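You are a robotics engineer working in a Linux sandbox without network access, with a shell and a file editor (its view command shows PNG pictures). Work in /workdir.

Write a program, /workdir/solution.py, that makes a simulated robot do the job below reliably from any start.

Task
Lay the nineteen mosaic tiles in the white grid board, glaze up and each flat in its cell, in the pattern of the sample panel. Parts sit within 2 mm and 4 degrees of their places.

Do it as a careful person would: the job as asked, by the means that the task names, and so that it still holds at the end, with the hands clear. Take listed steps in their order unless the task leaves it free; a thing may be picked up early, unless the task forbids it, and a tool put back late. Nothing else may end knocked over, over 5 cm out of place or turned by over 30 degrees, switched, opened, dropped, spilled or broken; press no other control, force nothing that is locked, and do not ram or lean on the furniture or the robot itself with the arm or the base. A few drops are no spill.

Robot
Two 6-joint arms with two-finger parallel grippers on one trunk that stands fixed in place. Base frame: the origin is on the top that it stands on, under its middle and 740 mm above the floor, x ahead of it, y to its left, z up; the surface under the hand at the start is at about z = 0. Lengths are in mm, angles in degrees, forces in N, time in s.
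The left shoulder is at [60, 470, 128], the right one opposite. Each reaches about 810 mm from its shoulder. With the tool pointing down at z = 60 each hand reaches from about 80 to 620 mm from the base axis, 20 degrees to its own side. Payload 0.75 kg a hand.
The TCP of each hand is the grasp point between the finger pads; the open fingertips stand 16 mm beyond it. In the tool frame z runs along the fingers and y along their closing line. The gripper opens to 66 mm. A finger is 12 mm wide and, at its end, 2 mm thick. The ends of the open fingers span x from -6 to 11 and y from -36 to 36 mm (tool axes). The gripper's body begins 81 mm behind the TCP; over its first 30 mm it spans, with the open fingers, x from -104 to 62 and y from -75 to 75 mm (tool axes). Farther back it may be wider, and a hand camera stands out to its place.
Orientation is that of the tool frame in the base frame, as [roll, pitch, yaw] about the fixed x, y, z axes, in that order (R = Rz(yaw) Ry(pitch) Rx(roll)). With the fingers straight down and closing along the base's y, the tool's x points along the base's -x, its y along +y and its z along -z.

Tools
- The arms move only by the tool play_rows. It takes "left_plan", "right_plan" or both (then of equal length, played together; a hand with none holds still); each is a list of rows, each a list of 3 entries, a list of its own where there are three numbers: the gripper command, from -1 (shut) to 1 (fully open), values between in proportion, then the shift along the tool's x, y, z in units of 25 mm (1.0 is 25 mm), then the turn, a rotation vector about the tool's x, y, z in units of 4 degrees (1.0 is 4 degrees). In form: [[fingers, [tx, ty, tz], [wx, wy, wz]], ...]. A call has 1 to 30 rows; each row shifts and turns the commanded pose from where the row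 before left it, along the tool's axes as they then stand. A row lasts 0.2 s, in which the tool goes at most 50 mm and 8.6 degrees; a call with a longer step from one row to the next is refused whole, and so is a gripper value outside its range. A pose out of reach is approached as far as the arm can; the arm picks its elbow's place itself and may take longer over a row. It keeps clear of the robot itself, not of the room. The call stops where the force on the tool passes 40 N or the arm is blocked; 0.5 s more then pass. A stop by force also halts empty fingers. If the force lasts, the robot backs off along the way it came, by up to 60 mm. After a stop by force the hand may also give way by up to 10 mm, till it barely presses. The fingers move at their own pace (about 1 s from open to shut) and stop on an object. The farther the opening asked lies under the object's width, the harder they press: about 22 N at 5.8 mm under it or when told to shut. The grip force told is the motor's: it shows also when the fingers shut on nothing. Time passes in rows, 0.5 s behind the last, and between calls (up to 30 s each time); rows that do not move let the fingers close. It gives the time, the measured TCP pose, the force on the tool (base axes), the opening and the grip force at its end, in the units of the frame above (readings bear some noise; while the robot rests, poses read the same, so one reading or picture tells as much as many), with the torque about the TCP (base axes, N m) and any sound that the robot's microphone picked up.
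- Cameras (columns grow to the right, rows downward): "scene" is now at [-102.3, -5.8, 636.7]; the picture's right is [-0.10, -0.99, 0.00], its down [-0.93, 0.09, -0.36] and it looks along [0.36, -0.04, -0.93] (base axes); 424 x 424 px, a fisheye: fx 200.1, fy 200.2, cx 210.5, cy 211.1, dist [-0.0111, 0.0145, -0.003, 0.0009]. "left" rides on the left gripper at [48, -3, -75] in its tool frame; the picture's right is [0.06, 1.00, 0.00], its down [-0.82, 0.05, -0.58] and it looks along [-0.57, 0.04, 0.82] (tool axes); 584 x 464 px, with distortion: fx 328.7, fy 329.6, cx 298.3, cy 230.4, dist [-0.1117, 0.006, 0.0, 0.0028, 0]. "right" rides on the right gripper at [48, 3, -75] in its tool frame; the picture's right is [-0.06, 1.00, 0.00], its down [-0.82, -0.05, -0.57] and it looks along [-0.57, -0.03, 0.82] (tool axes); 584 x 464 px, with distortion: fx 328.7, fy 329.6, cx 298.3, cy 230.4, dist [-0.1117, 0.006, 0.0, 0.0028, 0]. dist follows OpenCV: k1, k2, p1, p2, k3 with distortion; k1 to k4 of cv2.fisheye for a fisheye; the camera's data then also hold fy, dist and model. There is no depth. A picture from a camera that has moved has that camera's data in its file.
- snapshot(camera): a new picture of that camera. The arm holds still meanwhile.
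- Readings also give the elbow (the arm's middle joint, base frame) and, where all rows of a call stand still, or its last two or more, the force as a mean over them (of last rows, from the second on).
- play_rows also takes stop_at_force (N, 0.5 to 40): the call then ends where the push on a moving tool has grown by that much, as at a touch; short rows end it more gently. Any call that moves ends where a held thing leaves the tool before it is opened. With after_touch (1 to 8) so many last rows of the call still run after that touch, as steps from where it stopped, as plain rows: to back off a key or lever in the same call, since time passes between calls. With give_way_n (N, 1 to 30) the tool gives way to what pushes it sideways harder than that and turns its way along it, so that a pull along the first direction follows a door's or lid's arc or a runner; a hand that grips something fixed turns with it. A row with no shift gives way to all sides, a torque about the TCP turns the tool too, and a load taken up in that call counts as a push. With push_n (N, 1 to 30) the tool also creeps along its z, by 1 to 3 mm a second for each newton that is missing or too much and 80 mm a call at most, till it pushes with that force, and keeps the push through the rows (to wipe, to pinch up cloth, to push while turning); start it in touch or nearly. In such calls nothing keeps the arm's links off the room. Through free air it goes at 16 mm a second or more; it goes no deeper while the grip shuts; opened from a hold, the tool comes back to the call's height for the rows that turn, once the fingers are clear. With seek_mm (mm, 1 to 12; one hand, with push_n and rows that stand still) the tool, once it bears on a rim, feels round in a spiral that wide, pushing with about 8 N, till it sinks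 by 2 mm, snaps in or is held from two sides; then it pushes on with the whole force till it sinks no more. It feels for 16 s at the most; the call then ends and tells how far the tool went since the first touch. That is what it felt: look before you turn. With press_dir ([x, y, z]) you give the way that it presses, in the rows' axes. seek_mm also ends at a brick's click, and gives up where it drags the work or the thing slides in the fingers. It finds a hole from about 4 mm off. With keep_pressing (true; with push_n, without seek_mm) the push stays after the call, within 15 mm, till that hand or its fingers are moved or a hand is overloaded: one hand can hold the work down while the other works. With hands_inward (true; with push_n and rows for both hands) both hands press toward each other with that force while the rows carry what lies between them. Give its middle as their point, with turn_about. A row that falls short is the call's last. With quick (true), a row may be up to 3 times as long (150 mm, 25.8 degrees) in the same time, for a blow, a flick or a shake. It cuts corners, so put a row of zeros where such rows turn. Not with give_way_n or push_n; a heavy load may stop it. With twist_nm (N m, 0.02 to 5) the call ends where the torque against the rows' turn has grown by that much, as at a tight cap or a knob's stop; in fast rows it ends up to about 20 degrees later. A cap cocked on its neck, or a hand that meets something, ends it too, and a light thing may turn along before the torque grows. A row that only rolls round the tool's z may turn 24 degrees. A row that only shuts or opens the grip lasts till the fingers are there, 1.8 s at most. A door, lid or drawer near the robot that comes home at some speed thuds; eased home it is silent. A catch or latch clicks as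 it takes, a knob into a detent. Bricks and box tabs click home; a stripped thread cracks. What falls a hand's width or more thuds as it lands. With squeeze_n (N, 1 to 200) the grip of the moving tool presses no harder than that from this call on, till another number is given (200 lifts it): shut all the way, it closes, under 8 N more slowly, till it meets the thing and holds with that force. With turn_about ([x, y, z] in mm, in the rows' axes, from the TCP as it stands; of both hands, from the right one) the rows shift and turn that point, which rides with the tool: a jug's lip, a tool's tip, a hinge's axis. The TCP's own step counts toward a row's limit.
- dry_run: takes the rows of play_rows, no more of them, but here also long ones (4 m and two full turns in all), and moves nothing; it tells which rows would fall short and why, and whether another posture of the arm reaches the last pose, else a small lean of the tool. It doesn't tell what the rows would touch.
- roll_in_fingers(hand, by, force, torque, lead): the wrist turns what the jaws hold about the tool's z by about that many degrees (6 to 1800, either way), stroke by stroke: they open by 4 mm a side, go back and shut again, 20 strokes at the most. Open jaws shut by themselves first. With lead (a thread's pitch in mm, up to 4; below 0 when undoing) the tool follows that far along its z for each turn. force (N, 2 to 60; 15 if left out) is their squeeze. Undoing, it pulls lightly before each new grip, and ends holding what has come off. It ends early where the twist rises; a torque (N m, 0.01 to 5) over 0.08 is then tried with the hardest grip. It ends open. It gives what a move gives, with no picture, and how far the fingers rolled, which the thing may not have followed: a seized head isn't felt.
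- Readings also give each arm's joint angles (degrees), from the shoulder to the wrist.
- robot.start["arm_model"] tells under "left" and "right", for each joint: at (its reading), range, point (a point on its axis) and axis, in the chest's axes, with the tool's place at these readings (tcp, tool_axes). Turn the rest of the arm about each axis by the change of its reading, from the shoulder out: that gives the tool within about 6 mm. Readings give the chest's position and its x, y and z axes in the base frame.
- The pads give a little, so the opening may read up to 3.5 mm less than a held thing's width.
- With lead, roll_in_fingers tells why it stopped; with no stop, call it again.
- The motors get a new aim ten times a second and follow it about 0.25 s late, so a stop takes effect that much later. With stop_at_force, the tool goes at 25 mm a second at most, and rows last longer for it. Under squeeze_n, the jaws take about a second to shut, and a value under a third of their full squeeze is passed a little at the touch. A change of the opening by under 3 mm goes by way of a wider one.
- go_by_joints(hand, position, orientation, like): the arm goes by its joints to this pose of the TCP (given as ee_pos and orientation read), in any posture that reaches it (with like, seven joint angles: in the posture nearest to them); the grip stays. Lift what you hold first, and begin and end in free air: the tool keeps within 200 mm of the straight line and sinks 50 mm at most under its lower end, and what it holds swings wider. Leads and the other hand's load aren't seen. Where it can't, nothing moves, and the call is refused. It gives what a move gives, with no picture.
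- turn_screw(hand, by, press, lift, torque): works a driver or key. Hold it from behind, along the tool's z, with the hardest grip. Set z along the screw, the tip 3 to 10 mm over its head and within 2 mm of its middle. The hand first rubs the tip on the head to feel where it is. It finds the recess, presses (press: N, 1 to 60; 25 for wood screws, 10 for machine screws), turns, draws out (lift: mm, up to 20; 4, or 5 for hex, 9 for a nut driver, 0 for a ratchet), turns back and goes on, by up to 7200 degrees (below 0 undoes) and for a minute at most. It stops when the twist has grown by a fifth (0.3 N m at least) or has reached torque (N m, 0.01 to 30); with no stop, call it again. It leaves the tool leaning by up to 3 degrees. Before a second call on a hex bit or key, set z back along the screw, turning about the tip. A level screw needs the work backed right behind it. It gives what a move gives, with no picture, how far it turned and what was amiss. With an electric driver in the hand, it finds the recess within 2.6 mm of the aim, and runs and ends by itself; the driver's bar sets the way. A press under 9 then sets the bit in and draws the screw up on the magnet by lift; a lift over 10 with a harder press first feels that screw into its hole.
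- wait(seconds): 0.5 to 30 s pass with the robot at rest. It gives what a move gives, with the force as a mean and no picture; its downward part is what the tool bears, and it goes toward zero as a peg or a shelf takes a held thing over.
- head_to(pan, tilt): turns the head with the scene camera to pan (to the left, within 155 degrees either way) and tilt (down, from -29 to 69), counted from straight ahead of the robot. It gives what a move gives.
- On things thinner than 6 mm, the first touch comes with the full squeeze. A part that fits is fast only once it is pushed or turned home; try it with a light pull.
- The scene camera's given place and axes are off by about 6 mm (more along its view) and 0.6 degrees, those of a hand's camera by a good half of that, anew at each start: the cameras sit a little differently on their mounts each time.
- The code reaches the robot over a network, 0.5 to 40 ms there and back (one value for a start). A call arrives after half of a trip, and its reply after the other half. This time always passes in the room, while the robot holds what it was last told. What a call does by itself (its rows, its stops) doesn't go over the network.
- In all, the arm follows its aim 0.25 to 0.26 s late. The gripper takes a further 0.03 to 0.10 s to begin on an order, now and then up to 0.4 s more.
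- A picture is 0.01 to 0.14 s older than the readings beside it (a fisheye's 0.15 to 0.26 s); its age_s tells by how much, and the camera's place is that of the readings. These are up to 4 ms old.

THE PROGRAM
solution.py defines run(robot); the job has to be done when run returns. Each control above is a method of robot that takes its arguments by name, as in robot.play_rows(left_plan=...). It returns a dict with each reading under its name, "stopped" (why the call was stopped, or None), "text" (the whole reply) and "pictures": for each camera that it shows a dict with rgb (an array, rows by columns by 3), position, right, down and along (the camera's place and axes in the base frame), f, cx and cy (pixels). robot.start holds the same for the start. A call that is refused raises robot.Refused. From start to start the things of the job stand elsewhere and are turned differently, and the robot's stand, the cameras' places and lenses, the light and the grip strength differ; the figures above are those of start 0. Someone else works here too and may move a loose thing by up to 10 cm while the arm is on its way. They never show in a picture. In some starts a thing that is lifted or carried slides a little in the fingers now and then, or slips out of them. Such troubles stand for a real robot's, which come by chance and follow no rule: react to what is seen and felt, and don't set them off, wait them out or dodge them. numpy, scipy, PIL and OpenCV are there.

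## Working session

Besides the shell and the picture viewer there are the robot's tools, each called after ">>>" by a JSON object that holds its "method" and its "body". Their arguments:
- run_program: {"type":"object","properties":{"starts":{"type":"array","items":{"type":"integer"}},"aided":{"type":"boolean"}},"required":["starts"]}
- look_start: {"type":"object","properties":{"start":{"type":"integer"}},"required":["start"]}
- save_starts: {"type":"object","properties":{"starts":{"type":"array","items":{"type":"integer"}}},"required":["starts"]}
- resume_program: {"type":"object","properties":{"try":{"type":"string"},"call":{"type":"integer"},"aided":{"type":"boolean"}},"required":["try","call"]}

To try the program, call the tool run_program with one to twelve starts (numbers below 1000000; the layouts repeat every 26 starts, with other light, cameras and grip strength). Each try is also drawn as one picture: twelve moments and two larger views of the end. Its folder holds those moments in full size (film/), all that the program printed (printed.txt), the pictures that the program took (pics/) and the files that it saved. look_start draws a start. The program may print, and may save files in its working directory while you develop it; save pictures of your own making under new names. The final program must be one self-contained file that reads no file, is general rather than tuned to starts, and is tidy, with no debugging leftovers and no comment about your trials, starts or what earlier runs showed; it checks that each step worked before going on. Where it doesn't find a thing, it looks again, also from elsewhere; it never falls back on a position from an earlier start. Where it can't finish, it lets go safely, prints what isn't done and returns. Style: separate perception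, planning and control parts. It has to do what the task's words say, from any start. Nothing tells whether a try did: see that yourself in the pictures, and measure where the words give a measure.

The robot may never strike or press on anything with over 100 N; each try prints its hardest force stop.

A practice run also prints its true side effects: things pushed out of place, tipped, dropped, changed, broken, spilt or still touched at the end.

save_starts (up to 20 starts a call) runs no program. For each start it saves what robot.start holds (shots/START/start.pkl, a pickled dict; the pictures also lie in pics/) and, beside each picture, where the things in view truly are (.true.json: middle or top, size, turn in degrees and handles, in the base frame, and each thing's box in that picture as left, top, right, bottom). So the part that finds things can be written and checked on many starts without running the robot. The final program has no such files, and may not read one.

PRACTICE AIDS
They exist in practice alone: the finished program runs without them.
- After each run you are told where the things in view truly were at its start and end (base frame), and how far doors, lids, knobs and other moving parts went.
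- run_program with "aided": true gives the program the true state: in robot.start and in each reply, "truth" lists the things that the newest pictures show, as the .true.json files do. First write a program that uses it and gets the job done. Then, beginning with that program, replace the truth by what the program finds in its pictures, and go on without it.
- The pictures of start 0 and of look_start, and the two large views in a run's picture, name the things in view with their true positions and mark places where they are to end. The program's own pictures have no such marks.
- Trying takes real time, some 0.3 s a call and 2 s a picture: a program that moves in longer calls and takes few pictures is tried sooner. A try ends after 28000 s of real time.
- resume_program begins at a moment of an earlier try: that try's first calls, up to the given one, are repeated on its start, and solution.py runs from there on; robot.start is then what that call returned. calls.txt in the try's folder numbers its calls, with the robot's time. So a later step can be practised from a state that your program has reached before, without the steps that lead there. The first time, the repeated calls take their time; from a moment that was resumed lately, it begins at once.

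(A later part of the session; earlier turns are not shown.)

```bash
cd /workdir && sed -n 1,520p final_v4.py
```

```text
"""Lays nineteen hexagonal mosaic tiles in the grid board, in the pattern of the sample panel.

The head camera reads the sample and finds the board, on which both arms are then calibrated.
The hand cameras find the tiles, guide each one over its cell and check that it lies flat.
The file's parts are geometry, perception, planning, control and the job that ties them together.
"""

import itertools
from collections import Counter
from dataclasses import dataclass, field, replace
from functools import cached_property

import cv2
import numpy as np
from scipy.optimize import least_squares
from scipy.spatial.distance import cdist
from scipy.spatial.transform import Rotation

# ======================================================================
# Geometry. Lengths are in mm, angles in radians, poses are 4 x 4 matrices.
# ======================================================================

DEG = np.pi / 180
SIDES = ("left", "right")


def pose(position=(0, 0, 0), rotation=None):
    result = np.eye(4)
    result[:3, 3] = position
    if rotation is not None:
        result[:3, :3] = rotation
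    return result


def turn(axis, angle):
    """The pose that turns about the x, y or z axis (0, 1 or 2)."""
    i, j = (axis + 1) % 3, (axis + 2) % 3
    result = np.eye(4)
    result[i, i] = result[j, j] = np.cos(angle)
    result[j, i] = np.sin(angle)
    result[i, j] = -result[j, i]
    return result


def shift(x=0.0, y=0.0, z=0.0):
    return pose((x, y, z))


def inverse(frame):
    return pose(-frame[:3, :3].T @ frame[:3, 3], frame[:3, :3].T)


def apply(frame, points):
    return np.asarray(points, float) @ frame[:3, :3].T + frame[:3, 3]


def motion(vector):
    """The pose of a shift (first three numbers) and a rotation vector (last three)."""
    return pose(vector[:3], cv2.Rodrigues(np.array(vector[3:], float))[0])


def rotation_vector(rotation):
    return Rotation.from_matrix(rotation[:3, :3]).as_rotvec()


def difference(target, origin):
    """Shift and rotation vector, in the outer axes, that lead from origin to target."""
    return np.r_[target[:3, 3] - origin[:3, 3], rotation_vector(target[:3, :3] @ origin[:3, :3].T)]


def wrap(angle, period=2 * np.pi):
    return (angle + period / 2) % period - period / 2


def unit(vectors):
    return vectors / (np.linalg.norm(vectors, axis=-1, keepdims=True) + 1e-12)


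def yaw_of(frame):
    return np.arctan2(-frame[0, 1], frame[1, 1])


def tilt_of(frame):
    return np.arccos(min(1.0, abs(frame[2, 2])))


def tool_down(position, yaw, pitch=0.0):
    """A tool that points down, its camera facing along yaw; pitch lifts the camera."""
    return pose(position) @ turn(2, yaw) @ turn(1, np.pi + pitch)


class Kinematics:
    """Closed-form model of one arm: waist, shoulder, elbow and a three-joint wrist."""

    UPPER, ELBOW_OFFSET, FOREARM, HAND = 300.0, 60.0, 300.0, 199.7
    LOW = np.array([-170, -98, 28, -80, 14, -166]) * DEG
    HIGH = np.array([170, 66, 170, 80, 120, 166]) * DEG

    def __init__(self, shoulder):
        self.shoulder = np.array(shoulder, float)

    def forward(self, q):
        return (pose(self.shoulder) @ turn(2, q[0]) @ turn(1, q[1])
                @ shift(self.ELBOW_OFFSET, 0, self.UPPER) @ turn(1, q[2] - np.pi / 2)
                @ shift(self.FOREARM) @ turn(0, q[3]) @ turn(1, q[4]) @ turn(0, q[5])
                @ shift(self.HAND) @ turn(1, np.pi / 2))

    def joints(self, tool):
        """Joint angles for a tool pose; the arm is stretched if the pose is too far."""
        wrist = tool[:3, 3] - self.HAND * tool[:3, 2] - self.shoulder
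        radius, span = np.hypot(wrist[0], wrist[1]), np.linalg.norm(wrist)
        upper = np.hypot(self.UPPER, self.ELBOW_OFFSET)
        bend = (upper ** 2 + span ** 2 - self.FOREARM ** 2) / (2 * upper * span)
        lean = np.arctan2(radius, wrist[2]) - np.arccos(np.clip(bend, -1, 1))
        waist = np.arctan2(wrist[1], wrist[0])
        shoulder = lean - np.arctan2(self.ELBOW_OFFSET, self.UPPER)
        forearm = np.arctan2(radius - upper * np.sin(lean), wrist[2] - upper * np.cos(lean))
        w = (turn(2, waist) @ turn(1, forearm - np.pi / 2)).T[:3, :3] @ (tool @ turn(1, -np.pi / 2))[:3, :3]
        return np.array([waist, shoulder, forearm - shoulder, np.arctan2(w[1, 0], -w[2, 0]),
                         np.arccos(np.clip(w[0, 0], -1, 1)), np.arctan2(w[0, 1], w[0, 2])])

    def leeway(self, q):
        """How far the joint that is nearest to its limit can still turn."""
        return min((q - self.LOW).min(), (self.HIGH - q).min())

    def jacobian(self, q, point):
        """Motion of a point of the tool, and the tool's turn, for each joint."""
        at = self.forward(q) @ point
        return np.column_stack([difference(self.forward(q + 1e-5 * e) @ point, at) / 1e-5 for e in np.eye(6)])

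    def levers(self, q):
        """Level distances (m) from the shoulder, elbow and wrist to the tool."""
        hand = self.HAND * (np.cos(q[4]) * np.sin(q[1] + q[2]) + np.sin(q[4]) * np.cos(q[3]) * np.cos(q[1] + q[2]))
        forearm = self.FOREARM * np.sin(q[1] + q[2])
        upper = self.UPPER * np.sin(q[1]) + self.ELBOW_OFFSET * np.cos(q[1])
        return np.array([upper, forearm, hand]) / 1000

    def error(self, q, terms):
        """True minus read joint angles, from six offsets and the give of three joints under gravity."""
        upper, forearm, hand = self.levers(q)
        give = terms[6:] * [upper + 0.6 * forearm + 0.3 * hand, forearm + 0.5 * hand, hand]
        return terms[:6] + [0, give[0], give[1], 0, give[2], 0]

    def polar(self, tool):
        """Azimuth, radius and height about the shoulder, and the tool's yaw from that azimuth."""
        x, y, _ = tool[:3, 3] - self.shoulder
        azimuth, roll = np.arctan2(y, x), self.joints(tool)[5]
        return np.array([azimuth, np.hypot(x, y), tool[2, 3], wrap(yaw_of(tool) - azimuth + roll) - roll])

    def from_polar(self, azimuth, radius, z, yaw):
        return shift(*self.shoulder[:2]) @ turn(2, azimuth) @ shift(radius, 0, z) @ turn(2, yaw)

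    def sweep(self, start, end, step, angle_step=6 * DEG):
        """Poses from start to end on a spiral about the shoulder, without winding the wrist up."""
        a, b = self.polar(start), self.polar(end)
        lean_a, lean_b = (turn(2, -yaw_of(t))[:3, :3] @ t[:3, :3] for t in (start, end))
        lean = rotation_vector(lean_b @ lean_a.T)
        d = b - a
        length = np.linalg.norm([d[0] * max(a[1], b[1]), d[1], d[2]])
        angle = np.hypot(max(abs(d[0] + d[3]), abs(d[3])), np.linalg.norm(lean))
        count = int(1.2 * max(length / step, angle / angle_step)) + 1
        shares = np.arange(1, count + 1) / count
        return [self.from_polar(*(a + t * d)) @ motion(np.r_[0, 0, 0, t * lean]) @ pose(rotation=lean_a)
                for t in shares - 0.1 * np.sin(2 * np.pi * shares)]

    def elbow(self, q):
        return apply(pose(self.shoulder) @ turn(2, q[0]) @ turn(1, q[1]), (0, 0, self.UPPER))


# ======================================================================
# Perception: pictures and the fitting of edge models to them
# ======================================================================

class View:
    """A picture with its lens and the pose of its camera; cast is the camera's tint on white things."""

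    def __init__(self, picture, cast=1.0):
        self.rgb = np.ascontiguousarray(np.divide(picture["rgb"], cast), dtype=np.float32)
        self.smooth = cv2.GaussianBlur(self.rgb, (0, 0), 0.7)
        self.height, self.width = self.rgb.shape[:2]
        self.focal = np.array([picture["f"], picture.get("fy", picture["f"])])
        self.centre = np.array([picture["cx"], picture["cy"]])
        self.fisheye = picture.get("model") == "fisheye"
        self.distortion = np.array(picture.get("dist", np.zeros(5)), float)
        u, _, v = np.linalg.svd(np.column_stack([picture[k] for k in ("right", "down", "along")]))
        self.camera = pose(picture["position"], u @ v)
        self.hidden = np.zeros((self.height, self.width), np.uint8)
        self.burnt_out = cv2.erode((np.min(picture["rgb"], 2) > 238).astype(np.uint8), np.ones((5, 5)))

    def pixels(self, points):
        """Pixels of points that are given in the camera's own frame."""
        x, y, z = points[..., 0], points[..., 1], points[..., 2]
        if self.fisheye:
            radius = np.hypot(x, y) + 1e-9
            angle = np.arctan2(radius, z)
            scale = angle * np.polyval(np.r_[self.distortion[::-1], 1], angle ** 2) / radius
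            return np.stack([x * scale, y * scale], -1) * self.focal + self.centre
        k1, k2, p1, p2, k3 = self.distortion
        x, y = x / np.maximum(z, 1.0), y / np.maximum(z, 1.0)
        r2 = np.minimum(x * x + y * y, 2.5)
        scale = 1 + r2 * (k1 + r2 * (k2 + r2 * k3))
        bent = np.stack([x * scale + 2 * p1 * x * y + p2 * (r2 + 2 * x * x),
                         y * scale + p1 * (r2 + 2 * y * y) + 2 * p2 * x * y], -1)
        return bent * self.focal + self.centre

    def project(self, points, frame=np.eye(4)):
        return self.pixels(apply(inverse(self.camera) @ frame, points))

    def rays(self, pixels):
        """Directions, in the base frame, in which pixels look."""
        matrix = np.array([[self.focal[0], 0, self.centre[0]], [0, self.focal[1], self.centre[1]], [0, 0, 1]])
        undistort = cv2.fisheye.undistortPoints if self.fisheye else cv2.undistortPoints
        flat = undistort(np.array(pixels, float).reshape(-1, 1, 2), matrix, self.distortion)[:, 0]
        return unit(np.c_[flat, np.ones(len(flat))]) @ self.camera[:3, :3].T

    def onto_level(self, pixels, z):
        rays, eye = self.rays(pixels), self.camera[:3, 3]
        return eye + rays * ((z - eye[2]) / np.minimum(rays[:, 2], -0.05))[:, None]

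    def sample(self, pixels, image=None, border=cv2.BORDER_REPLICATE):
        image = self.smooth if image is None else image
        grid = np.clip(pixels, -9999, 9999).astype(np.float32)
        grid = grid.reshape(-1, grid.shape[-2], 2)
        values = cv2.remap(image, grid[..., 0], grid[..., 1], cv2.INTER_LINEAR, borderMode=border)
        return values.reshape(pixels.shape[:-1] + image.shape[2:])

    def sees(self, pixels, hidden=None):
        hidden = self.hidden if hidden is None else hidden
        column, row = np.round(np.clip(pixels, -9999, 9999)).astype(int).reshape(-1, 2).T
        inside = (column > 2) & (row > 2) & (column < self.width - 3) & (row < self.height - 3)
        free = hidden[np.clip(row, 0, self.height - 1), np.clip(column, 0, self.width - 1)] == 0
        return (inside & free).reshape(pixels.shape[:-1])

    def hide(self, outline, frame, margin, mask=None):
        """Marks the picture of a convex body as hidden."""
        mask = self.hidden if mask is None else mask
        points = apply(inverse(self.camera) @ frame, outline)
        if points[:, 2].min() > 5:
            hull = cv2.convexHull(np.round(np.clip(self.pixels(points), -4000, 4000)).astype(np.int32))
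            cv2.fillConvexPoly(mask, hull, 1)
            if margin:
                cv2.polylines(mask, [hull], True, 1, 2 * margin)


STEP, FALL, BAND, RISE = range(4)
GREY = (1 / 3, 1 / 3, 1 / 3)


@dataclass
class Edges:
    """Points on the edges of a model. Going outward the picture changes in any way (STEP), loses
    a tint (FALL), turns brighter (RISE), or lacks the tint from the inner to the outer point (BAND)."""
    inner: np.ndarray
    outer: np.ndarray
    along: np.ndarray
    outward: np.ndarray
    kind: np.ndarray
    tint: np.ndarray
    label: np.ndarray
    slack: np.ndarray

    @classmethod
    def of(cls, inner, along, outward, kind, outer=None, tint=GREY, label=0, slack=0.0):
        count = len(inner)
        rows = [np.broadcast_to(a, (count, 3)) for a in (inner, inner if outer is None else outer, along, outward)]
        return cls(*rows, np.broadcast_to(kind, count), np.broadcast_to(tint, (count, 3)),
                   np.broadcast_to(label, count), np.broadcast_to(slack, count))

    @classmethod
    def join(cls, parts):
        return cls(*(np.concatenate(column) for column in zip(*(vars(p).values() for p in parts))))

    def __getitem__(self, index):
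        return Edges(*(column[index] for column in vars(self).values()))

    def __len__(self):
        return len(self.inner)

    def moved(self, frame):
        rotation = frame[:3, :3].T
        return Edges(apply(frame, self.inner), apply(frame, self.outer), self.along @ rotation,
                     self.outward @ rotation, self.kind, self.tint, self.label, self.slack)


@dataclass(eq=False)
class Fit:
    frame: np.ndarray
    edges: Edges
    support: np.ndarray
    covariance: np.ndarray

    @property
    def score(self):
        return float(self.support.mean()) if len(self.support) else 0.0


def edge_response(view, frame, edges, reach):
    """For each edge point: its pixel, its outward normal, and how well the picture shows that
    kind of edge at each offset along the normal."""
    at = view.project(edges.inner, frame)
    tangent = unit(view.project(edges.inner + edges.along, frame) - at)
    normal = tangent[:, ::-1] * [1, -1]
    normal *= np.sign(np.sum(normal * (view.project(edges.inner + edges.outward, frame) - at), 1))[:, None]
    band = np.clip(np.sum(normal * (view.project(edges.outer, frame) - at), 1), 0, 30)
    offsets = np.arange(-reach, reach + 0.01, 0.5)

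    def slope(start):
        across = at[:, None] + normal[:, None] * (start[:, None] + np.arange(-reach - 1, reach + 1.01, 0.5))[..., None]
        colours = np.mean([view.sample(across + k * tangent[:, None]) for k in (-2, 0, 2)], 0)
        return colours[:, 4:] - colours[:, :-4], (colours[:, 4:] + colours[:, :-4]) / 2

    spread = np.where(edges.kind == BAND, np.maximum(2.6 - band, 0) / 2, 0)
    change, level = slope(-spread)
    fall = -np.sum(change * edges.tint[:, None], 2) / (level.mean(2) + 30)
    chroma = change - level * (change.sum(2) / (level.sum(2) + 1))[..., None]
    step = np.sqrt(np.mean(change ** 2 + 3 * chroma ** 2, 2)) / (level.mean(2) + 30)
    change, level = slope(band + spread)
    rise = change.mean(2) / (level.mean(2) + 30)
    fall, rise = np.maximum(fall, 0), np.maximum(rise, 0)
    kind = edges.kind[:, None]
    dark_band = 0.7 * np.sqrt(fall * rise) + 0.25 * fall + 0.05 * rise
    strength = np.select([kind == STEP, kind == FALL, kind == BAND], [step, fall, dark_band], rise)
    return at, normal, offsets, strength


def best_offsets(offsets, strength, width):
    """The most likely peak of each response, and how distinct it is (0 to 1)."""
    peak = np.zeros_like(strength, bool)
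    peak[:, 1:-1] = (strength[:, 1:-1] >= strength[:, :-2]) & (strength[:, 1:-1] > strength[:, 2:])
    liked = peak * np.sqrt(strength) * np.exp(-0.5 * (offsets / width) ** 2)
    rows, k = np.arange(len(strength)), np.clip(liked.argmax(1), 1, len(offsets) - 2)
    before, top, after = (strength[rows, k + d] for d in (-1, 0, 1))
    fine = np.clip(0.5 * (before - after) / np.minimum(before - 2 * top + after, -1e-9), -0.5, 0.5)
    return offsets[k] + 0.5 * fine, peak[rows, k] * top ** 2 / (top ** 2 + 0.04 ** 2)


def fit_model(view, model, frame, spread, reaches, prior=None, pivot=np.eye(4)):
    """Moves a model so that its edges lie on the picture's. model(frame) gives the visible edges;
    spread holds the standard deviations of the prior pose, about the pivot in the model's frame."""
    prior = frame if prior is None else prior
    stiffness = np.diag(1 / np.square(spread))
    covariance = np.linalg.inv(stiffness)
    for reach in reaches:
        edges = model(frame)
        if len(edges) < 4:
            return Fit(frame, edges, np.zeros(len(edges)), covariance)
        at, normal, offsets, strength = edge_response(view, frame, edges, reach)
        offset, clarity = best_offsets(offsets, strength, 0.7 * reach)
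        wanted = np.sum(at * normal, 1) + offset
        local = apply(inverse(pivot), edges.inner)
        frame = frame @ pivot
        slopes = np.column_stack([np.sum((view.project(local, frame @ motion(e * h)) - at) * normal, 1) / h
                                  for e, h in zip(np.eye(6), [0.01] * 3 + [1e-4] * 3)])
        noise = np.hypot(1.0, edges.slack * np.linalg.norm(slopes[:, :3], axis=1))
        for scale in np.geomspace(max(reach / 2, 1.0), max(reach / 8, 0.8), 4):
            residual = wanted - np.sum(view.project(local, frame) * normal, 1)
            weight = clarity / (1 + (residual / (scale * noise)) ** 2) ** 1.5 / noise ** 2
            pull = inverse(frame) @ prior @ pivot
            covariance = np.linalg.inv(slopes.T @ (slopes * weight[:, None]) + stiffness)
            frame = frame @ motion(covariance @ (slopes.T @ (weight * residual)
                                                 + stiffness @ np.r_[pull[:3, 3], rotation_vector(pull)]))
        residual = wanted - np.sum(view.project(local, frame) * normal, 1)
        frame = frame @ inverse(pivot)
    return Fit(frame, edges, clarity * np.exp(-0.5 * (residual / (1.2 * noise)) ** 2), covariance)


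# ======================================================================
# Perception: the shapes of the fingers, a tile and the grid board
# ======================================================================

FINGERTIP = np.array([4.4, 0.0, 16.0])      # middle of the fingers' ends, in the tool's frame
FINGERTIP_WIDTH = 10.0
FINGER_BACK = np.array([0.225, 0.38, -1.0])  # the edges of a finger, from its end toward the hand
FINGER_PALM = np.array([-0.335, 0.085, -1.0])

TILE_RADIUS = 25.5                           # middle to flat side
TILE_THICKNESS = 10.5                        # a tile's frame lies in the middle of its glazed top
GLAZE_DEPTH = 2.3
GLAZE_ROUNDING = 2.2
GLAZES = {"white": GREY, "green": (0.12, 0.62, 0.26), "blue": (0.06, 0.33, 0.61), "orange": (0.6, 0.35, 0.05)}
CLAY = "clay"                                # the colour of a tile that shows its dark brown back

PITCH = 55.2                                 # the board's frame lies on the floor of its middle cell
BOARD_HALF = np.array([150.0, 140.0])
BOARD_FLOOR = 16.0
RIB = np.array([[-1.7, 0.0], [-0.5, 3.6], [0.5, 3.6], [1.7, 0.0]])

FLATS = np.array([[np.cos(a), np.sin(a), 0] for a in np.arange(6) * 60 * DEG])
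UP = np.array([0.0, 0.0, 1.0])
CELLS = np.array([a * FLATS[0] + b * FLATS[1] for a in range(-2, 3) for b in range(-2, 3) if abs(a + b) <= 2]) * PITCH
NEIGHBOURS = [[next((j for j, other in enumerate(CELLS) if np.linalg.norm(cell + PITCH * flat - other) < 1), None)
               for flat in FLATS] for cell in CELLS]


def hexagon(radius, z=0.0):
    return (FLATS + np.roll(FLATS, 1, 0)) * radius * 2 / 3 + z * UP


TILE_BODY = np.r_[hexagon(TILE_RADIUS), hexagon(TILE_RADIUS, -TILE_THICKNESS)]


def seat(cell):
    """Pose, in the board's frame, of a tile that lies in a cell."""
    return pose(CELLS[cell] + TILE_THICKNESS * UP)


def finger_corners(width, sign):
    half = FINGERTIP_WIDTH / 2
    return FINGERTIP + [half, sign * width / 2, 0], FINGERTIP + [-half, sign * width / 2, 0]


def finger_edges(width):
    parts, steps = [], (np.arange(8)[:, None] + 0.7) / 8.4
    for sign in (-1, 1):
        mirror = np.array([1, sign, 1])
        front, rear = finger_corners(width, sign)
        for start, run, outward in ((front + [0, 0.2 * sign, 0], 20 * FINGER_BACK, (1, 1, 0)),
                                    (front - [1, 0, 0], rear - front + [2, 0, 0], (0, -1, 0)),
                                    (rear, 25 * FINGER_PALM, (-1, -1, 0))):
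            parts.append(Edges.of(start + steps * run * mirror, unit(run * mirror), mirror * outward, RISE))
    return Edges.join(parts)


def finger_outline(width, sign):
    mirror = np.array([1, sign, 1])
    front, rear = finger_corners(width, sign)
    back = np.array([0, 20, 40, 60, 80])[:, None]
    return np.r_[front + back * FINGER_BACK * mirror, rear + back * FINGER_PALM * mirror,
                 [rear + [-20, sign * 45, -75]]]


def tile_edges(eye, colour, near_kind, count=7, slack=0.0):
    """The outline of a tile as seen from a point in its frame. A brown side that faces the eye shows
    as a BAND on the table, by its foot (RISE) in the air, and by its top (FALL) in the board."""
    near_kind = RISE if colour == CLAY else near_kind
    side = np.repeat(np.arange(6), count)
    normal = FLATS[side]
    along = np.cross(UP, normal)
    rim = np.tile(np.linspace(-11, 11, count), 6)[:, None] * along + normal * TILE_RADIUS
    beyond = normal @ eye - TILE_RADIUS
    slant = np.arctan2(np.maximum(-beyond, 0), eye[2] + GLAZE_DEPTH)[:, None]
    top = rim - normal * GLAZE_ROUNDING * (1 - np.cos(slant)) + UP * (GLAZE_ROUNDING * np.sin(slant) - GLAZE_DEPTH)
    foot = rim - UP * TILE_THICKNESS
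    inner = np.where(beyond[:, None] > 0, foot, top) if near_kind == RISE else top
    far_kind, tint = STEP, GLAZES.get(colour, GREY)
    if near_kind == FALL and colour != "white":
        far_kind, tint = FALL, 1.4 * unit(np.subtract(tint, GREY))
    elif near_kind == FALL:                  # white outshines the dark joint around it a little
        inner = inner + 0.15 * normal + 0.8 * np.sin(slant) * UP
    return Edges.of(inner, along, normal, np.where(beyond > 0.06 * eye[2], near_kind, far_kind), foot, tint, side, slack)


def clay_edges(eye):
    """The border of a tile's brown sides and back, as seen from any point in its frame."""
    side, steps = np.repeat(np.arange(6), 4), np.tile(np.linspace(-1, 1, 4), 6)[:, None]
    normal, corner, facing = FLATS[side], hexagon(TILE_RADIUS)[side], FLATS @ eye > TILE_RADIUS
    along = np.cross(UP, normal)
    rim = normal * TILE_RADIUS + 10 * steps * along
    return Edges.join([
        Edges.of(rim - GLAZE_DEPTH * UP, along, UP, RISE)[facing[side]],
        Edges.of(rim - TILE_THICKNESS * UP, along, normal - UP, RISE)[facing[side] != (eye[2] < -TILE_THICKNESS)],
        Edges.of(corner + (2 * steps - 6.4) * UP, UP, corner, RISE, label=1)[facing[side] != facing[side - 1]]])


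def rib_edges(eye, taken):
    """The ribs that have no tile beside them, as dark bands seen from a point in the board's frame."""
    ribs = np.array([(i, k) for i in range(len(CELLS)) for k, j in enumerate(NEIGHBOURS[i])
                     if (j is None or j > i) and i not in taken and j not in taken], int).reshape(-1, 2)
    cell, side = np.repeat(ribs, 4, 0).T
    normal = FLATS[side]
    along = np.cross(UP, normal)
    middle = CELLS[cell] + normal * PITCH / 2 + along * np.tile([-9, -3, 3, 9], len(ribs))[:, None]
    bearing = (RIB[:, 0] - np.sum((eye - middle) * normal, 1)[:, None]) / (eye[2] - RIB[:, 1])
    first, last = RIB[bearing.argmin(1)], RIB[bearing.argmax(1)]
    return Edges.of(middle + normal * first[:, :1] + UP * first[:, 1:], along, normal, BAND,
                    middle + normal * last[:, :1] + UP * last[:, 1:], label=-1)


def rim_edges():
    parts = []
    for axis, sign in itertools.product((0, 1), (-1, 1)):
        outward, along = sign * np.eye(3)[axis], np.eye(3)[1 - axis]
        points = outward * (BOARD_HALF[axis] - 0.4) + np.linspace(-130, 130, 18)[:, None] * along
        parts.append(Edges.of(points, along, outward, STEP, label=-2, slack=0.8))
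    return Edges.join(parts)


def board_edges(view, frame, laid, doubtful=()):
    """The visible edges of the board with its tiles (laid maps cells to colours)."""
    eye = apply(inverse(frame), view.camera[:3, 3])
    covered = view.hidden.copy()
    for cell in [*laid, *doubtful]:
        view.hide(TILE_BODY, frame @ seat(cell), 3, covered)
    low = Edges.join([rib_edges(eye, {*laid, *doubtful}), rim_edges()])
    parts = [low[view.sees(view.project(low.inner, frame), covered) & view.sees(view.project(low.outer, frame), covered)]]
    for cell, colour in laid.items():
        rim = tile_edges(eye - seat(cell)[:3, 3], colour, FALL, 4, 0.35).moved(seat(cell))
        rim.label = np.full(len(rim), cell)
        parts.append(rim[view.sees(view.project(rim.inner, frame))])
    edges = Edges.join(parts)
    return edges[apply(inverse(view.camera) @ frame, edges.inner)[:, 2] > 30]


def fit_board(view, frame, laid, spread, reaches, doubtful=(), pivot=np.eye(4), prior=None):
    return fit_model(view, lambda f: board_edges(view, f, laid, doubtful), frame, spread, reaches, prior, pivot)


def fit_tile(view, frame, colour, spread, reaches, near_kind=BAND, pivot=np.eye(4)):
    """Fits a tile's outline. Outside the board, far edges get the benefit of the doubt where the picture is burnt out."""
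    def model(f):
        edges = tile_edges(apply(inverse(f), view.camera[:3, 3]), colour, near_kind)
        return edges[view.sees(view.project(edges.inner, f))]

    fit = fit_model(view, model, frame, spread, reaches, pivot=pivot)
    if near_kind != FALL:
        burnt_out = ~view.sees(view.project(fit.edges.inner, fit.frame), view.burnt_out)
        fit.support = np.maximum(fit.support, 0.6 * (burnt_out & (fit.edges.kind == STEP)))
    return fit
```

```bash
cd /workdir && sed -n 520,1000p final_v4.py
```

```text
def fit_fingers(view, tool, width, spread=5.0):
    """Where the tool truly is in a hand camera's picture; the cameras sit loosely on their mounts."""
    edges = finger_edges(width)
    starts = [tool @ shift(x, y, z) for x, y in itertools.product(range(-12, 13, 6), repeat=2) for z in (-5, 5)]
    fits = [fit_model(view, lambda f: edges, start, [spread] * 3 + [0.002] * 3, (20, 10, 5, 3), tool) for start in starts]
    return max(fits, key=lambda fit: fit.score)


def hide_fingers(view, tool, width, margin=5):
    for sign in (-1, 1):
        view.hide(finger_outline(width, sign), tool, margin)


# ======================================================================
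# Perception: finding the board, the sample panel and the loose tiles
# ======================================================================

PANEL = shift(z=146) @ turn(2, -90 * DEG) @ turn(0, 65 * DEG)   # the pattern's middle over the table
PANEL_BOX = np.array([[-158, -175, -200], [158, 190, 6]])
TILE_LEVEL = 18.0                                               # rough height of a loose tile's top
LEANING = 9 * DEG
STEEPEST = 37 * DEG                                             # at which a tile can lean on a batt
STANDING = 48 * DEG
BATT_HEIGHT = 15.0
# How a tile can come to rest at a cell, relative to its seat: in it, with one side on a rib, or askew on all ribs.
RESTS = [np.eye(4),
         *(motion(np.r_[reach * way + 2.6 * UP, 5.6 * DEG * np.cross(way, UP)])
           for reach in (1.7, 3.7) for way in np.r_[FLATS, unit(hexagon(1))]),
         *(shift(z=5) @ turn(2, yaw * DEG) for yaw in (-16, -8, 8, 16))]


@dataclass(eq=False)
class Tile:
    frame: np.ndarray
    colour: str
    distance: float                                             # from the camera that saw it
    clutter: np.ndarray = field(default_factory=lambda: np.zeros((0, 3)))   # points, in its frame, of what is beside it
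    setbacks: list = field(default_factory=list)                # tool poses of the grips that failed
    in_cell: bool = False                                       # seen from two sides to lie in or on a cell
    doubtful: bool = False                                      # it may be something that only looks like a tile

    @property
    def place(self):
        return self.frame[:3, 3]

    @property
    def stands(self):
        return tilt_of(self.frame) > STANDING

    def update(self, sighting, better=True):
        """Takes a better sighting's pose. White doesn't replace a glaze, since it may be glare."""
        if better:
            self.frame, self.distance, self.clutter = sighting.frame, sighting.distance, sighting.clutter
        if sighting.colour != "white" or self.colour == CLAY:
            self.colour = sighting.colour

    def covers(self, board, cell):
        return np.linalg.norm((self.frame - board @ seat(cell))[:2, 3]) < 54

    def neighbours(self, frames):
        return [frame for frame in frames if frame is not self.frame and np.linalg.norm(frame[:2, 3] - self.place[:2]) < 80]


def contrast(view):
    """Near 1 where a line or a border runs through the picture, near 0 on plain surfaces."""
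    logs = np.log(view.rgb + 20)
    variance = cv2.GaussianBlur(logs ** 2, (0, 0), 0.9) - cv2.GaussianBlur(logs, (0, 0), 0.9) ** 2
    return np.tanh(np.sqrt(np.maximum(variance, 0).mean(2)) / 0.1)


def lattice_pattern():
    """Points on the joints of the nineteen hexagons, and points inside them."""
    joints = np.array([cell + flat * PITCH / 2 + np.cross(UP, flat) * along
                       for cell in CELLS for flat in FLATS for along in (-8, 8)])
    return np.unique(joints.round(1) + 0.0, axis=0), np.concatenate([CELLS + 8 * flat for flat in FLATS[::2]])


def best_place(view, lines, plain, corners, yaws, step=3.0):
    """The place and yaw on the table at which a pattern of lines and plain spots shows best."""
    points = np.r_[lines, plain]
    weights = np.r_[np.full(len(lines), 1 / len(lines)), np.full(len(plain), -1 / len(plain))]
    heights = np.round(points[:, 2] / 2) * 2
    margin = int(np.linalg.norm(points[:, :2], axis=1).max() / step) + 2
    rows, columns = ((np.subtract(corners[1], corners[0])) / step).astype(int)
    grid = np.dstack(np.mgrid[-margin:rows + margin, -margin:columns + margin]) * step + corners[0]
    image = contrast(view)
    plans = {z: view.sample(view.project(np.dstack([grid, np.full(grid.shape[:2], z)])), image) for z in set(heights)}
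    best = -np.inf, None
    for yaw in yaws:
        cells = np.round(apply(turn(2, yaw), points)[:, :2] / step).astype(int) + margin
        score = sum(np.float32(w) * plans[z][i:i + rows, j:j + columns] for w, z, (i, j) in zip(weights, heights, cells))
        if score.max() > best[0]:
            i, j = np.unravel_index(score.argmax(), score.shape)
            best = float(score.max()), shift(*grid[i + margin, j + margin]) @ turn(2, yaw)
    return best


def find_board(view, yaws):
    """The board's rough pose in the scene camera's picture, or None."""
    joints, inside = lattice_pattern()
    signs = np.array(list(itertools.product((-1, 1), (-1, 1), (0,))))
    margins = np.concatenate([signs * spot for spot in ((105, 115, 0), (132, 120, 0), (132, 85, 0))])
    lines, plain = np.r_[joints, rim_edges().inner[::2]], np.r_[inside, margins]
    score, frame = best_place(view, lines + (BOARD_FLOOR + 2) * UP, plain + BOARD_FLOOR * UP,
                              ((130, -320), (600, 320)), yaws)
    return frame @ shift(z=BOARD_FLOOR) if score > 0.2 else None


def has_moved(board, before, limit):
    change = difference(board, before)
    return np.hypot(*change[:2]) > limit or abs(change[5]) > 4 * DEG


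def find_panel(view):
    """The pose of the sample panel's pattern in the scene camera's picture, or None."""
    joints, inside = lattice_pattern()
    score, frame = best_place(view, apply(PANEL, joints), apply(PANEL, inside),
                              ((380, -380), (760, 380)), np.arange(-24, 25, 2) * DEG)
    return frame @ PANEL if score > 0.2 else None


def table_reach(view, outward, nearest, across):
    """How far the table reaches along an axis: to the line at which the colour changes most."""
    distances = np.arange(nearest, 900, 2.5)
    lines = distances[:, None, None] * outward + np.linspace(*across, 60)[:, None] * np.abs(outward)[[1, 0, 2]]
    logs = np.log(view.sample(view.project(lines)) + 20)
    return distances[4 + np.linalg.norm(np.median(logs[8:] - logs[:-8], 1), axis=1).argmax()]


def find_table(view):
    """The table's far, left and right edges, as the two corners of a rectangle."""
    x, y, _ = np.eye(3)
    return np.array([[-np.inf, -table_reach(view, -y, 500, (0, 650))],
                     [table_reach(view, x, 620, (-500, 550)), table_reach(view, y, 500, (0, 650))]])


def face_colour(view, frame, radius=13):
    pixels = view.project(np.r_[hexagon(radius), hexagon(radius / 2), [np.zeros(3)]], frame)
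    seen = view.sees(pixels)
    return np.median(view.sample(pixels)[seen if seen.any() else ~seen], 0)


def is_clay(red, green, blue):
    return (red > 1.4 * green) & (green - blue < 0.44 * (red - green)) & (red < 130)


def glaze_of(colour):
    """Names a glaze by its hue. Strong glare can make any of them look white."""
    red, green, blue = colour
    if is_clay(red, green, blue):
        return CLAY
    if red > 1.55 * green:
        return "orange"
    if blue > 1.035 * max(red, green):
        return "blue"
    return "green" if green > 1.08 * red else "white"


def read_pattern(view, panel):
    """The glaze of each cell of the sample panel."""
    colours = np.array([face_colour(view, panel @ pose(cell)) for cell in CELLS])
    white = colours[colours.min(1).argmax()]
    return ["white" if min(colour) > 0.66 else glaze_of(colour) for colour in colours / white]


def plain_patches(view):
    """Outlines, in pixels, of even and convex patches of about a tile's size."""
    logs = np.log(cv2.GaussianBlur(view.rgb, (0, 0), 1.0) + 20)
    grey = logs.mean(2, keepdims=True)
    channels = np.dstack([grey, 1.5 * (logs - grey)])
    slope = np.sqrt(np.sum(cv2.Sobel(channels, -1, 1, 0) ** 2 + cv2.Sobel(channels, -1, 0, 1) ** 2, 2)) / 8
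    for limit in (0.05, 0.032, 0.02, 0.013, 0.009):
        even = cv2.morphologyEx(((slope < limit) & (view.hidden == 0)).astype(np.uint8), cv2.MORPH_OPEN, np.ones((5, 5)))
        contours, tree = cv2.findContours(even, cv2.RETR_CCOMP, cv2.CHAIN_APPROX_SIMPLE)
        for contour, links in zip(contours, tree[0] if contours else ()):
            area, hull = cv2.contourArea(contour), cv2.convexHull(contour)
            if links[3] < 0 and area > 150 and area > 0.8 * cv2.contourArea(hull):
                outline = hull[:, 0].astype(float)
                outline += 3 * unit(outline - outline.mean(0))
                if 800 < cv2.contourArea(view.onto_level(outline, TILE_LEVEL)[:, :2].astype(np.float32)) < 4200:
                    yield outline


def tile_guesses(view, outline):
    """Poses of a tile with this outline: lying flat, and the two ways of leaning."""
    ground = cv2.convexHull(view.onto_level(outline, TILE_LEVEL)[:, :2].astype(np.float32))[:, 0]
    moments = cv2.moments(ground)
    middle = np.array([moments["m10"], moments["m01"]]) / moments["m00"]
    spreads, axes = np.linalg.eigh(np.array([[moments["mu20"], moments["mu11"]], [moments["mu11"], moments["mu02"]]]))
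    stretch = axes * np.sqrt(spreads / moments["m00"]) @ axes.T / (0.527 * TILE_RADIUS)
    angles = np.arange(72) * 5 * DEG
    extent = ((ground - middle) @ np.linalg.inv(stretch) @ [np.cos(angles), np.sin(angles)]).max(0)
    flat = pose((*middle, TILE_LEVEL)) @ turn(2, np.angle(-extent @ np.exp(6j * angles)) / 6)
    corners = hexagon(TILE_RADIUS)
    shown = np.c_[(corners @ flat[:3, :3].T)[:, :2] @ stretch + middle, np.full(6, TILE_LEVEL)]
    shown = apply(inverse(view.camera), shown)
    _, turns, _, _ = cv2.solvePnPGeneric(corners, shown[:, :2] / shown[:, 2:], np.eye(3), None, flags=cv2.SOLVEPNP_IPPE)
    leaning = [pose(flat[:3, 3], view.camera[:3, :3] @ cv2.Rodrigues(t)[0]) for t in turns]
    return flat, [frame for frame in leaning if frame[2, 2] > np.cos(50 * DEG)]


def levelled(frame):
    return pose(frame[:3, 3]) @ turn(2, yaw_of(frame))


def best_tile_fit(view, guesses, colour, spread):
    """Fits a loose tile, which lies flat unless leaning explains its outline clearly better."""
    scale = view.focal[0] / np.linalg.norm(guesses[0][:3, 3] - view.camera[:3, 3])
    reaches = np.geomspace(max(1.5 * spread * scale, 5), 3, 5)
    flat = fit_tile(view, levelled(guesses[0]), colour, [8, 8, 8, 1.2 * DEG, 1.2 * DEG, 0.3], reaches)
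    free = max((fit_tile(view, guess, colour, [8, 8, 8, 0.25, 0.25, 0.3], reaches) for guess in guesses),
               key=lambda fit: fit.score)
    if tilt_of(free.frame) > STEEPEST and is_tile(flat):
        return flat
    if tilt_of(free.frame) < LEANING:
        flat = max(flat, fit_tile(view, levelled(free.frame), colour, [8, 8, 8, 1.2 * DEG, 1.2 * DEG, 0.3], (4, 3, 3)),
                   key=lambda fit: fit.score)
        return flat if free.score < flat.score + 0.12 else free
    return flat if free.score < flat.score + 0.04 else free


def is_tile(fit):
    sides = [fit.support[fit.edges.label == side] for side in range(6)]
    clear = sum(len(side) >= 3 and side.mean() > 0.45 for side in sides)
    return fit.score > 0.62 and clear >= 5 and tilt_of(fit.frame) < STANDING and -8 < fit.frame[2, 3] < 55


def clutter_beside(view, frame):
    """Points, in the frame of a tile on the table, of a batt or the board beside it; they are paler than the table."""
    if tilt_of(frame) > LEANING or frame[2, 3] > TILE_LEVEL + 1:
        return np.zeros((0, 3))
    grid = np.dstack([*np.mgrid[-22:23, -22:23] * 2.5, np.full((45, 45), BATT_HEIGHT - TILE_THICKNESS)])
    covered, pixels = view.hidden.copy(), view.project(grid, frame)
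    view.hide(TILE_BODY, frame, 2, covered)
    seen = view.sees(pixels, covered)
    red, light, _ = np.moveaxis(np.log(view.sample(pixels) + 10), 2, 0)
    hue = light - red
    pale = seen & (light > np.percentile(light[seen], 55) + 0.14) & (hue > np.percentile(hue[seen], 50) + 0.05)
    pale &= hue > np.percentile(hue[seen & (light >= np.percentile(light[seen], 97))], 50) - 0.05
    _, patches = cv2.connectedComponents(pale.astype(np.uint8))
    points = grid[pale & (np.bincount(patches.ravel())[patches] > 30) & (np.linalg.norm(grid, axis=2) < 47)]
    return np.concatenate([points - depth * UP for depth in (0, 5, 10)])


def describe(view, frame):
    distance = np.linalg.norm(frame[:3, 3] - view.camera[:3, 3])
    return Tile(frame, glaze_of(face_colour(view, frame)), distance, clutter_beside(view, frame))


def lying_tiles(view, wanted):
    found = []
    for outline in plain_patches(view):
        flat, leaning = tile_guesses(view, outline)
        place = flat[:3, 3]
        near = [fit for fit in found if np.linalg.norm(fit.frame[:2, 3] - place[:2]) < 22]
        if np.linalg.norm(place - view.camera[:3, 3]) > 520 or any(fit.score > 0.85 for fit in near):
            continue
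        colour = glaze_of(face_colour(view, flat))
        if not wanted(flat, colour):
            continue
        fit = best_tile_fit(view, [flat] + leaning, colour, 3)
        if is_tile(fit) and wanted(fit.frame, colour) and all(fit.score > other.score for other in near):
            found = [other for other in found if other not in near] + [fit]
    return [describe(view, fit.frame) for fit in found]


def dark_patches(view):
    """Middles, in pixels, of patches as dark, as brown and about as long as the sides of a standing tile."""
    dark = (is_clay(*np.moveaxis(view.smooth, 2, 0)) & (view.hidden == 0)).astype(np.uint8)
    dark = cv2.morphologyEx(dark, cv2.MORPH_OPEN, cv2.getStructuringElement(cv2.MORPH_ELLIPSE, (5, 5)))
    for contour in cv2.findContours(dark, cv2.RETR_EXTERNAL, cv2.CHAIN_APPROX_NONE)[0]:
        ground = view.onto_level(contour[:, 0], 45)
        _, radius = cv2.minEnclosingCircle(ground[:, :2].astype(np.float32))
        if 17 < radius < 50 and np.linalg.norm(ground[0] - view.camera[:3, 3]) < 430:
            yield contour[:, 0].mean(0)


def fit_standing(view, middle):
    """The pose of a tile that stands on its edge, with its brown parts around a pixel; or None."""
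    def model(frame):
        edges = clay_edges(apply(inverse(frame), view.camera[:3, 3]))
        return edges[view.sees(view.project(edges.inner, frame))]

    level, fits = TILE_RADIUS + BATT_HEIGHT / 2, []
    sight = view.camera[:3, 3] - view.onto_level([middle], level)[0]
    reaches = np.geomspace(max(7 * view.focal[0] / np.linalg.norm(sight), 5), 3, 5)
    for yaw in np.arange(0, 360, 18) * DEG:
        upright = turn(2, yaw) @ turn(1, 90 * DEG)
        offset = apply(upright, clay_edges(apply(upright.T, sight)).inner.mean(0))
        frame = pose(view.onto_level([middle], level + offset[2])[0] - offset) @ upright
        fits.append(fit_model(view, model, frame, [10, 8, 8, 0.2, 0.1, 0.02], reaches))
    fit = max(fits, key=lambda fit: fit.score * (np.sum(fit.edges.label) == 8))
    ends = fit.support @ fit.edges.label / 8
    return fit.frame if fit.score > 0.8 and ends > 0.52 and 15 < fit.frame[2, 3] < 58 else None


def glazed_side(view, frame):
    """The way that a standing tile's glaze faces; None if the picture shows the tile edge-on."""
    slant = unit(view.camera[:3, 3] - frame[:3, 3]) @ frame[:3, 2]
    if abs(slant) < 0.35:
        return None
    shows_back = is_clay(*face_colour(view, frame @ shift(z=-TILE_THICKNESS * (slant < 0)), 8))
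    return frame[:3, 2] * (-1 if shows_back == (slant > 0) else 1)


def find_tiles(view, wanted):
    """The tiles in a hand camera's picture, as far as wanted(pose, colour) asks for them.
    The glaze of a standing one isn't named."""
    def apart(tile, place):
        return np.linalg.norm(tile.place[:2] - place[:2]) > 36

    tiles = lying_tiles(view, wanted)
    for middle in dark_patches(view):
        place = view.onto_level([middle], TILE_LEVEL)[0]
        if wanted(pose(place), CLAY) and all(apart(tile, place) or tilt_of(tile.frame) > LEANING for tile in tiles):
            frame = fit_standing(view, middle)
            if frame is not None:
                standing = Tile(frame, CLAY, np.linalg.norm(frame[:3, 3] - view.camera[:3, 3]))
                tiles = [tile for tile in tiles if apart(tile, standing.place)] + [standing]
    return tiles


def refit_tile(view, frame, colour, spread):
    """Fits a loose tile near a known pose; None if it isn't there."""
    fit = best_tile_fit(view, [frame], colour, spread)
    return fit.frame if is_tile(fit) and np.linalg.norm(fit.frame[:3, 3] - frame[:3, 3]) < 3 * spread + 3 else None


def fit_held(view, tool, held, colour, fresh):
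    """Pose of the tile in the fingers, or None. The fingers square it up but let it slide and swing;
    once seen, it is taken to have moved only as far as the picture clearly shows."""
    pivot = turn(2, np.arctan2(-held[1, 0], held[1, 1]))

    def attempt(start, spread, reaches):
        frame = tool @ held @ pivot @ start @ inverse(pivot)
        return fit_tile(view, frame, colour, np.multiply(spread, [1, 1, 1, DEG, DEG, DEG]), reaches, RISE, pivot)

    fit = kept = attempt(np.eye(4), [0.5, 0.15, 0.7, 0.3, 1.0, 0.3] if fresh else [0.03] * 6, (8, 5, 3, 3) if fresh else (3,))
    slid = [shift(z=z) for z in (0, -3, -6, 3)], [0.1, 0.05, 3, 0.1, 0.3, 0.1], (6, 4, 3)
    swung = ([pose(slide) @ turn(1, swing) for slide in ((0, 0, 0), (-6, 0, 0), (6, 0, 0), (0, 0, -4))
              for swing in (0, -0.25, 0.25, -0.5, 0.5)], [3, 3, 3, 6, 6, 2.3], (14, 8, 5, 3, 3))
    for starts, spread, reaches in (slid, swung):
        if fit.score < (0.75 if fresh else 0.41):
            rival = max((attempt(start, spread, reaches) for start in starts), key=lambda fit: fit.score)
            fit = rival if rival.score > fit.score + (0.14 if fresh else 0.25) else fit
    if fit.score < (0.58 if fresh else 0.33) or len(fit.edges) < 24:
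        return None
    return held if fit is kept and not fresh else inverse(tool) @ fit.frame


def locate_board(view, guess, laid, radius, doubtful=(), sure=False):
    """The board's exact pose, searched for within a radius of a guess; or None. Unless the guess
    is sure, the picture must not fit better with the board moved by a whole cell."""
    def attempt(start, rough):
        scale = view.focal[0] / (view.camera[2, 3] - BOARD_FLOOR) / 1.3
        spread = [rough] * 3 + [rough * 0.003 + 0.01] * 3
        reaches = np.geomspace(max(rough * scale, 4), 3, 5 if rough > 3 else 2)
        return fit_board(view, start, laid, spread, reaches, doubtful, pivot)

    def merit(fit):
        return (fit.support.sum() + 3) / (len(fit.edges) + 10)

    pivot = pose(apply(inverse(guess), view.onto_level([view.centre], BOARD_FLOOR)[0]) * [1, 1, 0])
    fit = attempt(guess, 5)
    if fit.score < 0.8 or radius > 15:
        starts = [cell * 0.26 for cell in CELLS if np.linalg.norm(cell) * 0.26 <= max(radius, 15)]
        fit = max([fit] + [attempt(guess @ pose(start), 11) for start in starts], key=merit)
    for _ in range(3):
        rival = max((attempt(fit.frame @ pose(PITCH * flat), 1) for flat in FLATS), key=merit)
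        if sure or merit(rival) < merit(fit) + 0.02:
            break
        fit = rival
    fit = attempt(fit.frame, 2)
    offset = np.linalg.norm((fit.frame @ pivot)[:3, 3] - (guess @ pivot)[:3, 3])
    return fit if fit.score > 0.62 and len(fit.edges) > (40 if offset > 4 else 22) and offset < radius + 10 else None


def cell_taken_for(view, board, laid, frame, colour):
    """The cell, empty or with its tile laid, that looks like a loose tile in this pose; or None."""
    eye, corners = apply(inverse(board), view.camera[:3, 3]), apply(inverse(board) @ frame, hexagon(TILE_RADIUS))
    for cell, middle in enumerate(CELLS):
        level = TILE_THICKNESS if cell in laid else 4.0
        hits = eye + (corners - eye) * (eye[2] - level) / (eye[2] - corners[:, 2:])
        if cdist(hits, middle + hexagon(TILE_RADIUS, level)).min(1).mean() < 8.5 and colour in ("white", laid.get(cell)):
            return cell
    return None


def parallax(eye, place):
    """How far a point at a place seems to shift over the ground for each mm that it is raised."""
    return (place - eye)[:2] / (eye - place)[2]


def glaze_in(sights, cell):
    """The glaze that the pictures show in a cell; white only if they all do."""
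    glazes = [glaze_of(face_colour(view, board @ seat(cell))) for view, board in sights]
    return next((glaze for glaze in glazes if glaze != "white"), "white")


def shows_far_ribs(view, board, cell):
    """Whether the dark ribs on a cell's far side show, which a tile in it would hide."""
    slope = parallax(apply(inverse(board), view.camera[:3, 3]), seat(cell)[:3, 3])
    far = FLATS[np.argsort(FLATS[:, :2] @ slope)[-2:]]
    ribs = [CELLS[cell] + flat * (PITCH / 2 - 1.2) + 1.5 * UP + np.cross(UP, flat) * along
            for flat in far for along in np.linspace(-9, 9, 5)]
    pixels = view.project(ribs, board)
    dark = view.sample(pixels).mean(1) < 0.7 * face_colour(view, board @ seat(cell)).mean()
    return dark[view.sees(pixels)].sum() >= view.sees(pixels).sum() / 2


def seating(sights, cell, colour, doubt=0.0):
    """The pose of a tile relative to its seat, from pictures with the board's pose in each; None if
    no tile is near it. To count as seated it must fit so better, by the doubt, than resting on a rib."""
    def rated(rest):
        places = [board @ seat(cell) @ rest for _, board in sights]
        fits = [fit_tile(view, place, colour, [1, 1, 0.1, 0.004, 0.004, 0.05], (4, 3), FALL)
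                for (view, _), place in zip(sights, places)]
        slips = np.array([difference(inverse(place) @ fit.frame, np.eye(4)) for place, fit in zip(places, fits)])
        merit = np.mean([fit.score * (len(fit.edges) > 28) for fit in fits]) - 0.02 * np.sum(slips[:, :2] ** 2)
        return merit + doubt * (not is_seated(rest)), rest @ motion(slips.mean(0))

    if glaze_in(sights, cell) == "white" and all(shows_far_ribs(view, board, cell) for view, board in sights):
        return None
    merit, offset = max(map(rated, RESTS), key=lambda rating: rating[0])
    return offset if merit > 0.58 else None


def is_seated(offset):
    return offset is not None and offset[2, 3] < 1


def calibrate(sightings, board):
    """Each arm's joint errors, and the board's pose, from sightings of the board. A sighting is
    (side, kinematics, joints as read, pose of the tool in the board's frame)."""
    joint_spread = np.array([1.5, 0.8, 0.8, 3.0, 1.2, 3.0, 1.0, 1.0, 1.0]) * DEG
    spread = np.r_[joint_spread, joint_spread, 10, 10, 1.2 * DEG]
    noise = np.array([0.6] * 3 + [0.2 * DEG] * 3)

    def unpack(scaled):
        values = scaled * spread
        return dict(zip(SIDES, values[:18].reshape(2, 9))), board @ shift(*values[18:20]) @ turn(2, values[20])

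    def residuals(scaled):
        errors, frame = unpack(scaled)
        return np.r_[np.ravel([difference(frame @ tool, kin.forward(q + kin.error(q, errors[side]))) / noise
                               for side, kin, q, tool in sightings]), scaled]

    result = least_squares(residuals, np.zeros(len(spread)), loss="soft_l1", f_scale=2.0, xtol=1e-4, ftol=1e-4)
    return (*unpack(result.x), np.abs(result.fun[:-len(spread)]).max())


# ======================================================================
# Planning
# ======================================================================

GRIP_DEPTH = 7.0                  # of the fingertips under a tile's top
SHALLOW_DEPTH = 4.0               # the same, where they have to stay over the board's ribs
PITCHES = np.array([0, 10, -10, 20, -20, 30, -30]) * DEG
STEEP_PITCHES = np.array([5, -5, 15, -15, 25, -25, 35, -35, 40, -40, 45, -45]) * DEG
NARROW_OPENING = 2 * TILE_RADIUS + 8
CARRY_HEIGHT = 60.0               # of the fingertips over the table
LOOK_BACK = 75.0
OVERTURN = 106 * DEG              # turned by this much and let go, a tile tips onto its other face
RELAY_COST = 7.0
RELAY_SPOTS = [shift(x, y, TILE_THICKNESS) for x in (-121, 121) for y in (-109, 109)]
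TABLE_SPOTS = np.array([(x, y, TILE_LEVEL) for x in range(130, 660, 58) for y in range(-580, 621, 60)], float)

CAMERA = np.array([48.0, 0.0, -75.0])
# Balls (x, y, z, radius) in the tool's frame that enclose the hand's body and its open fingers.
BODY = np.array([(52, 0, -81, 17), (0, -58, -90, 26), (0, 58, -90, 26), (-45, 0, -122, 22), (-88, -12, -118, 30),
                 (-88, 12, -118, 30), (0, 0, -110, 42), (0, 0, -155, 42), (0, 0, -200, 42)])
HAND = np.r_[BODY, [(x, sign * y, z, radius) for sign in (-1, 1)
                    for x, y, z, radius in ((4, 32, 10, 4), (2, 44, -25, 18), (0, 48, -55, 28))]]
FOOT_BERTH = np.array([(-15, 0, -138, 201), (0, -34, -38, 156), (0, 34, -38, 156)])   # what the robot keeps off its feet


def box_distance(points, box):
    beyond = np.maximum(box[0] - points, points - box[1])
    return np.linalg.norm(np.maximum(beyond, 0), axis=1) + np.minimum(beyond.max(1), 0)
```

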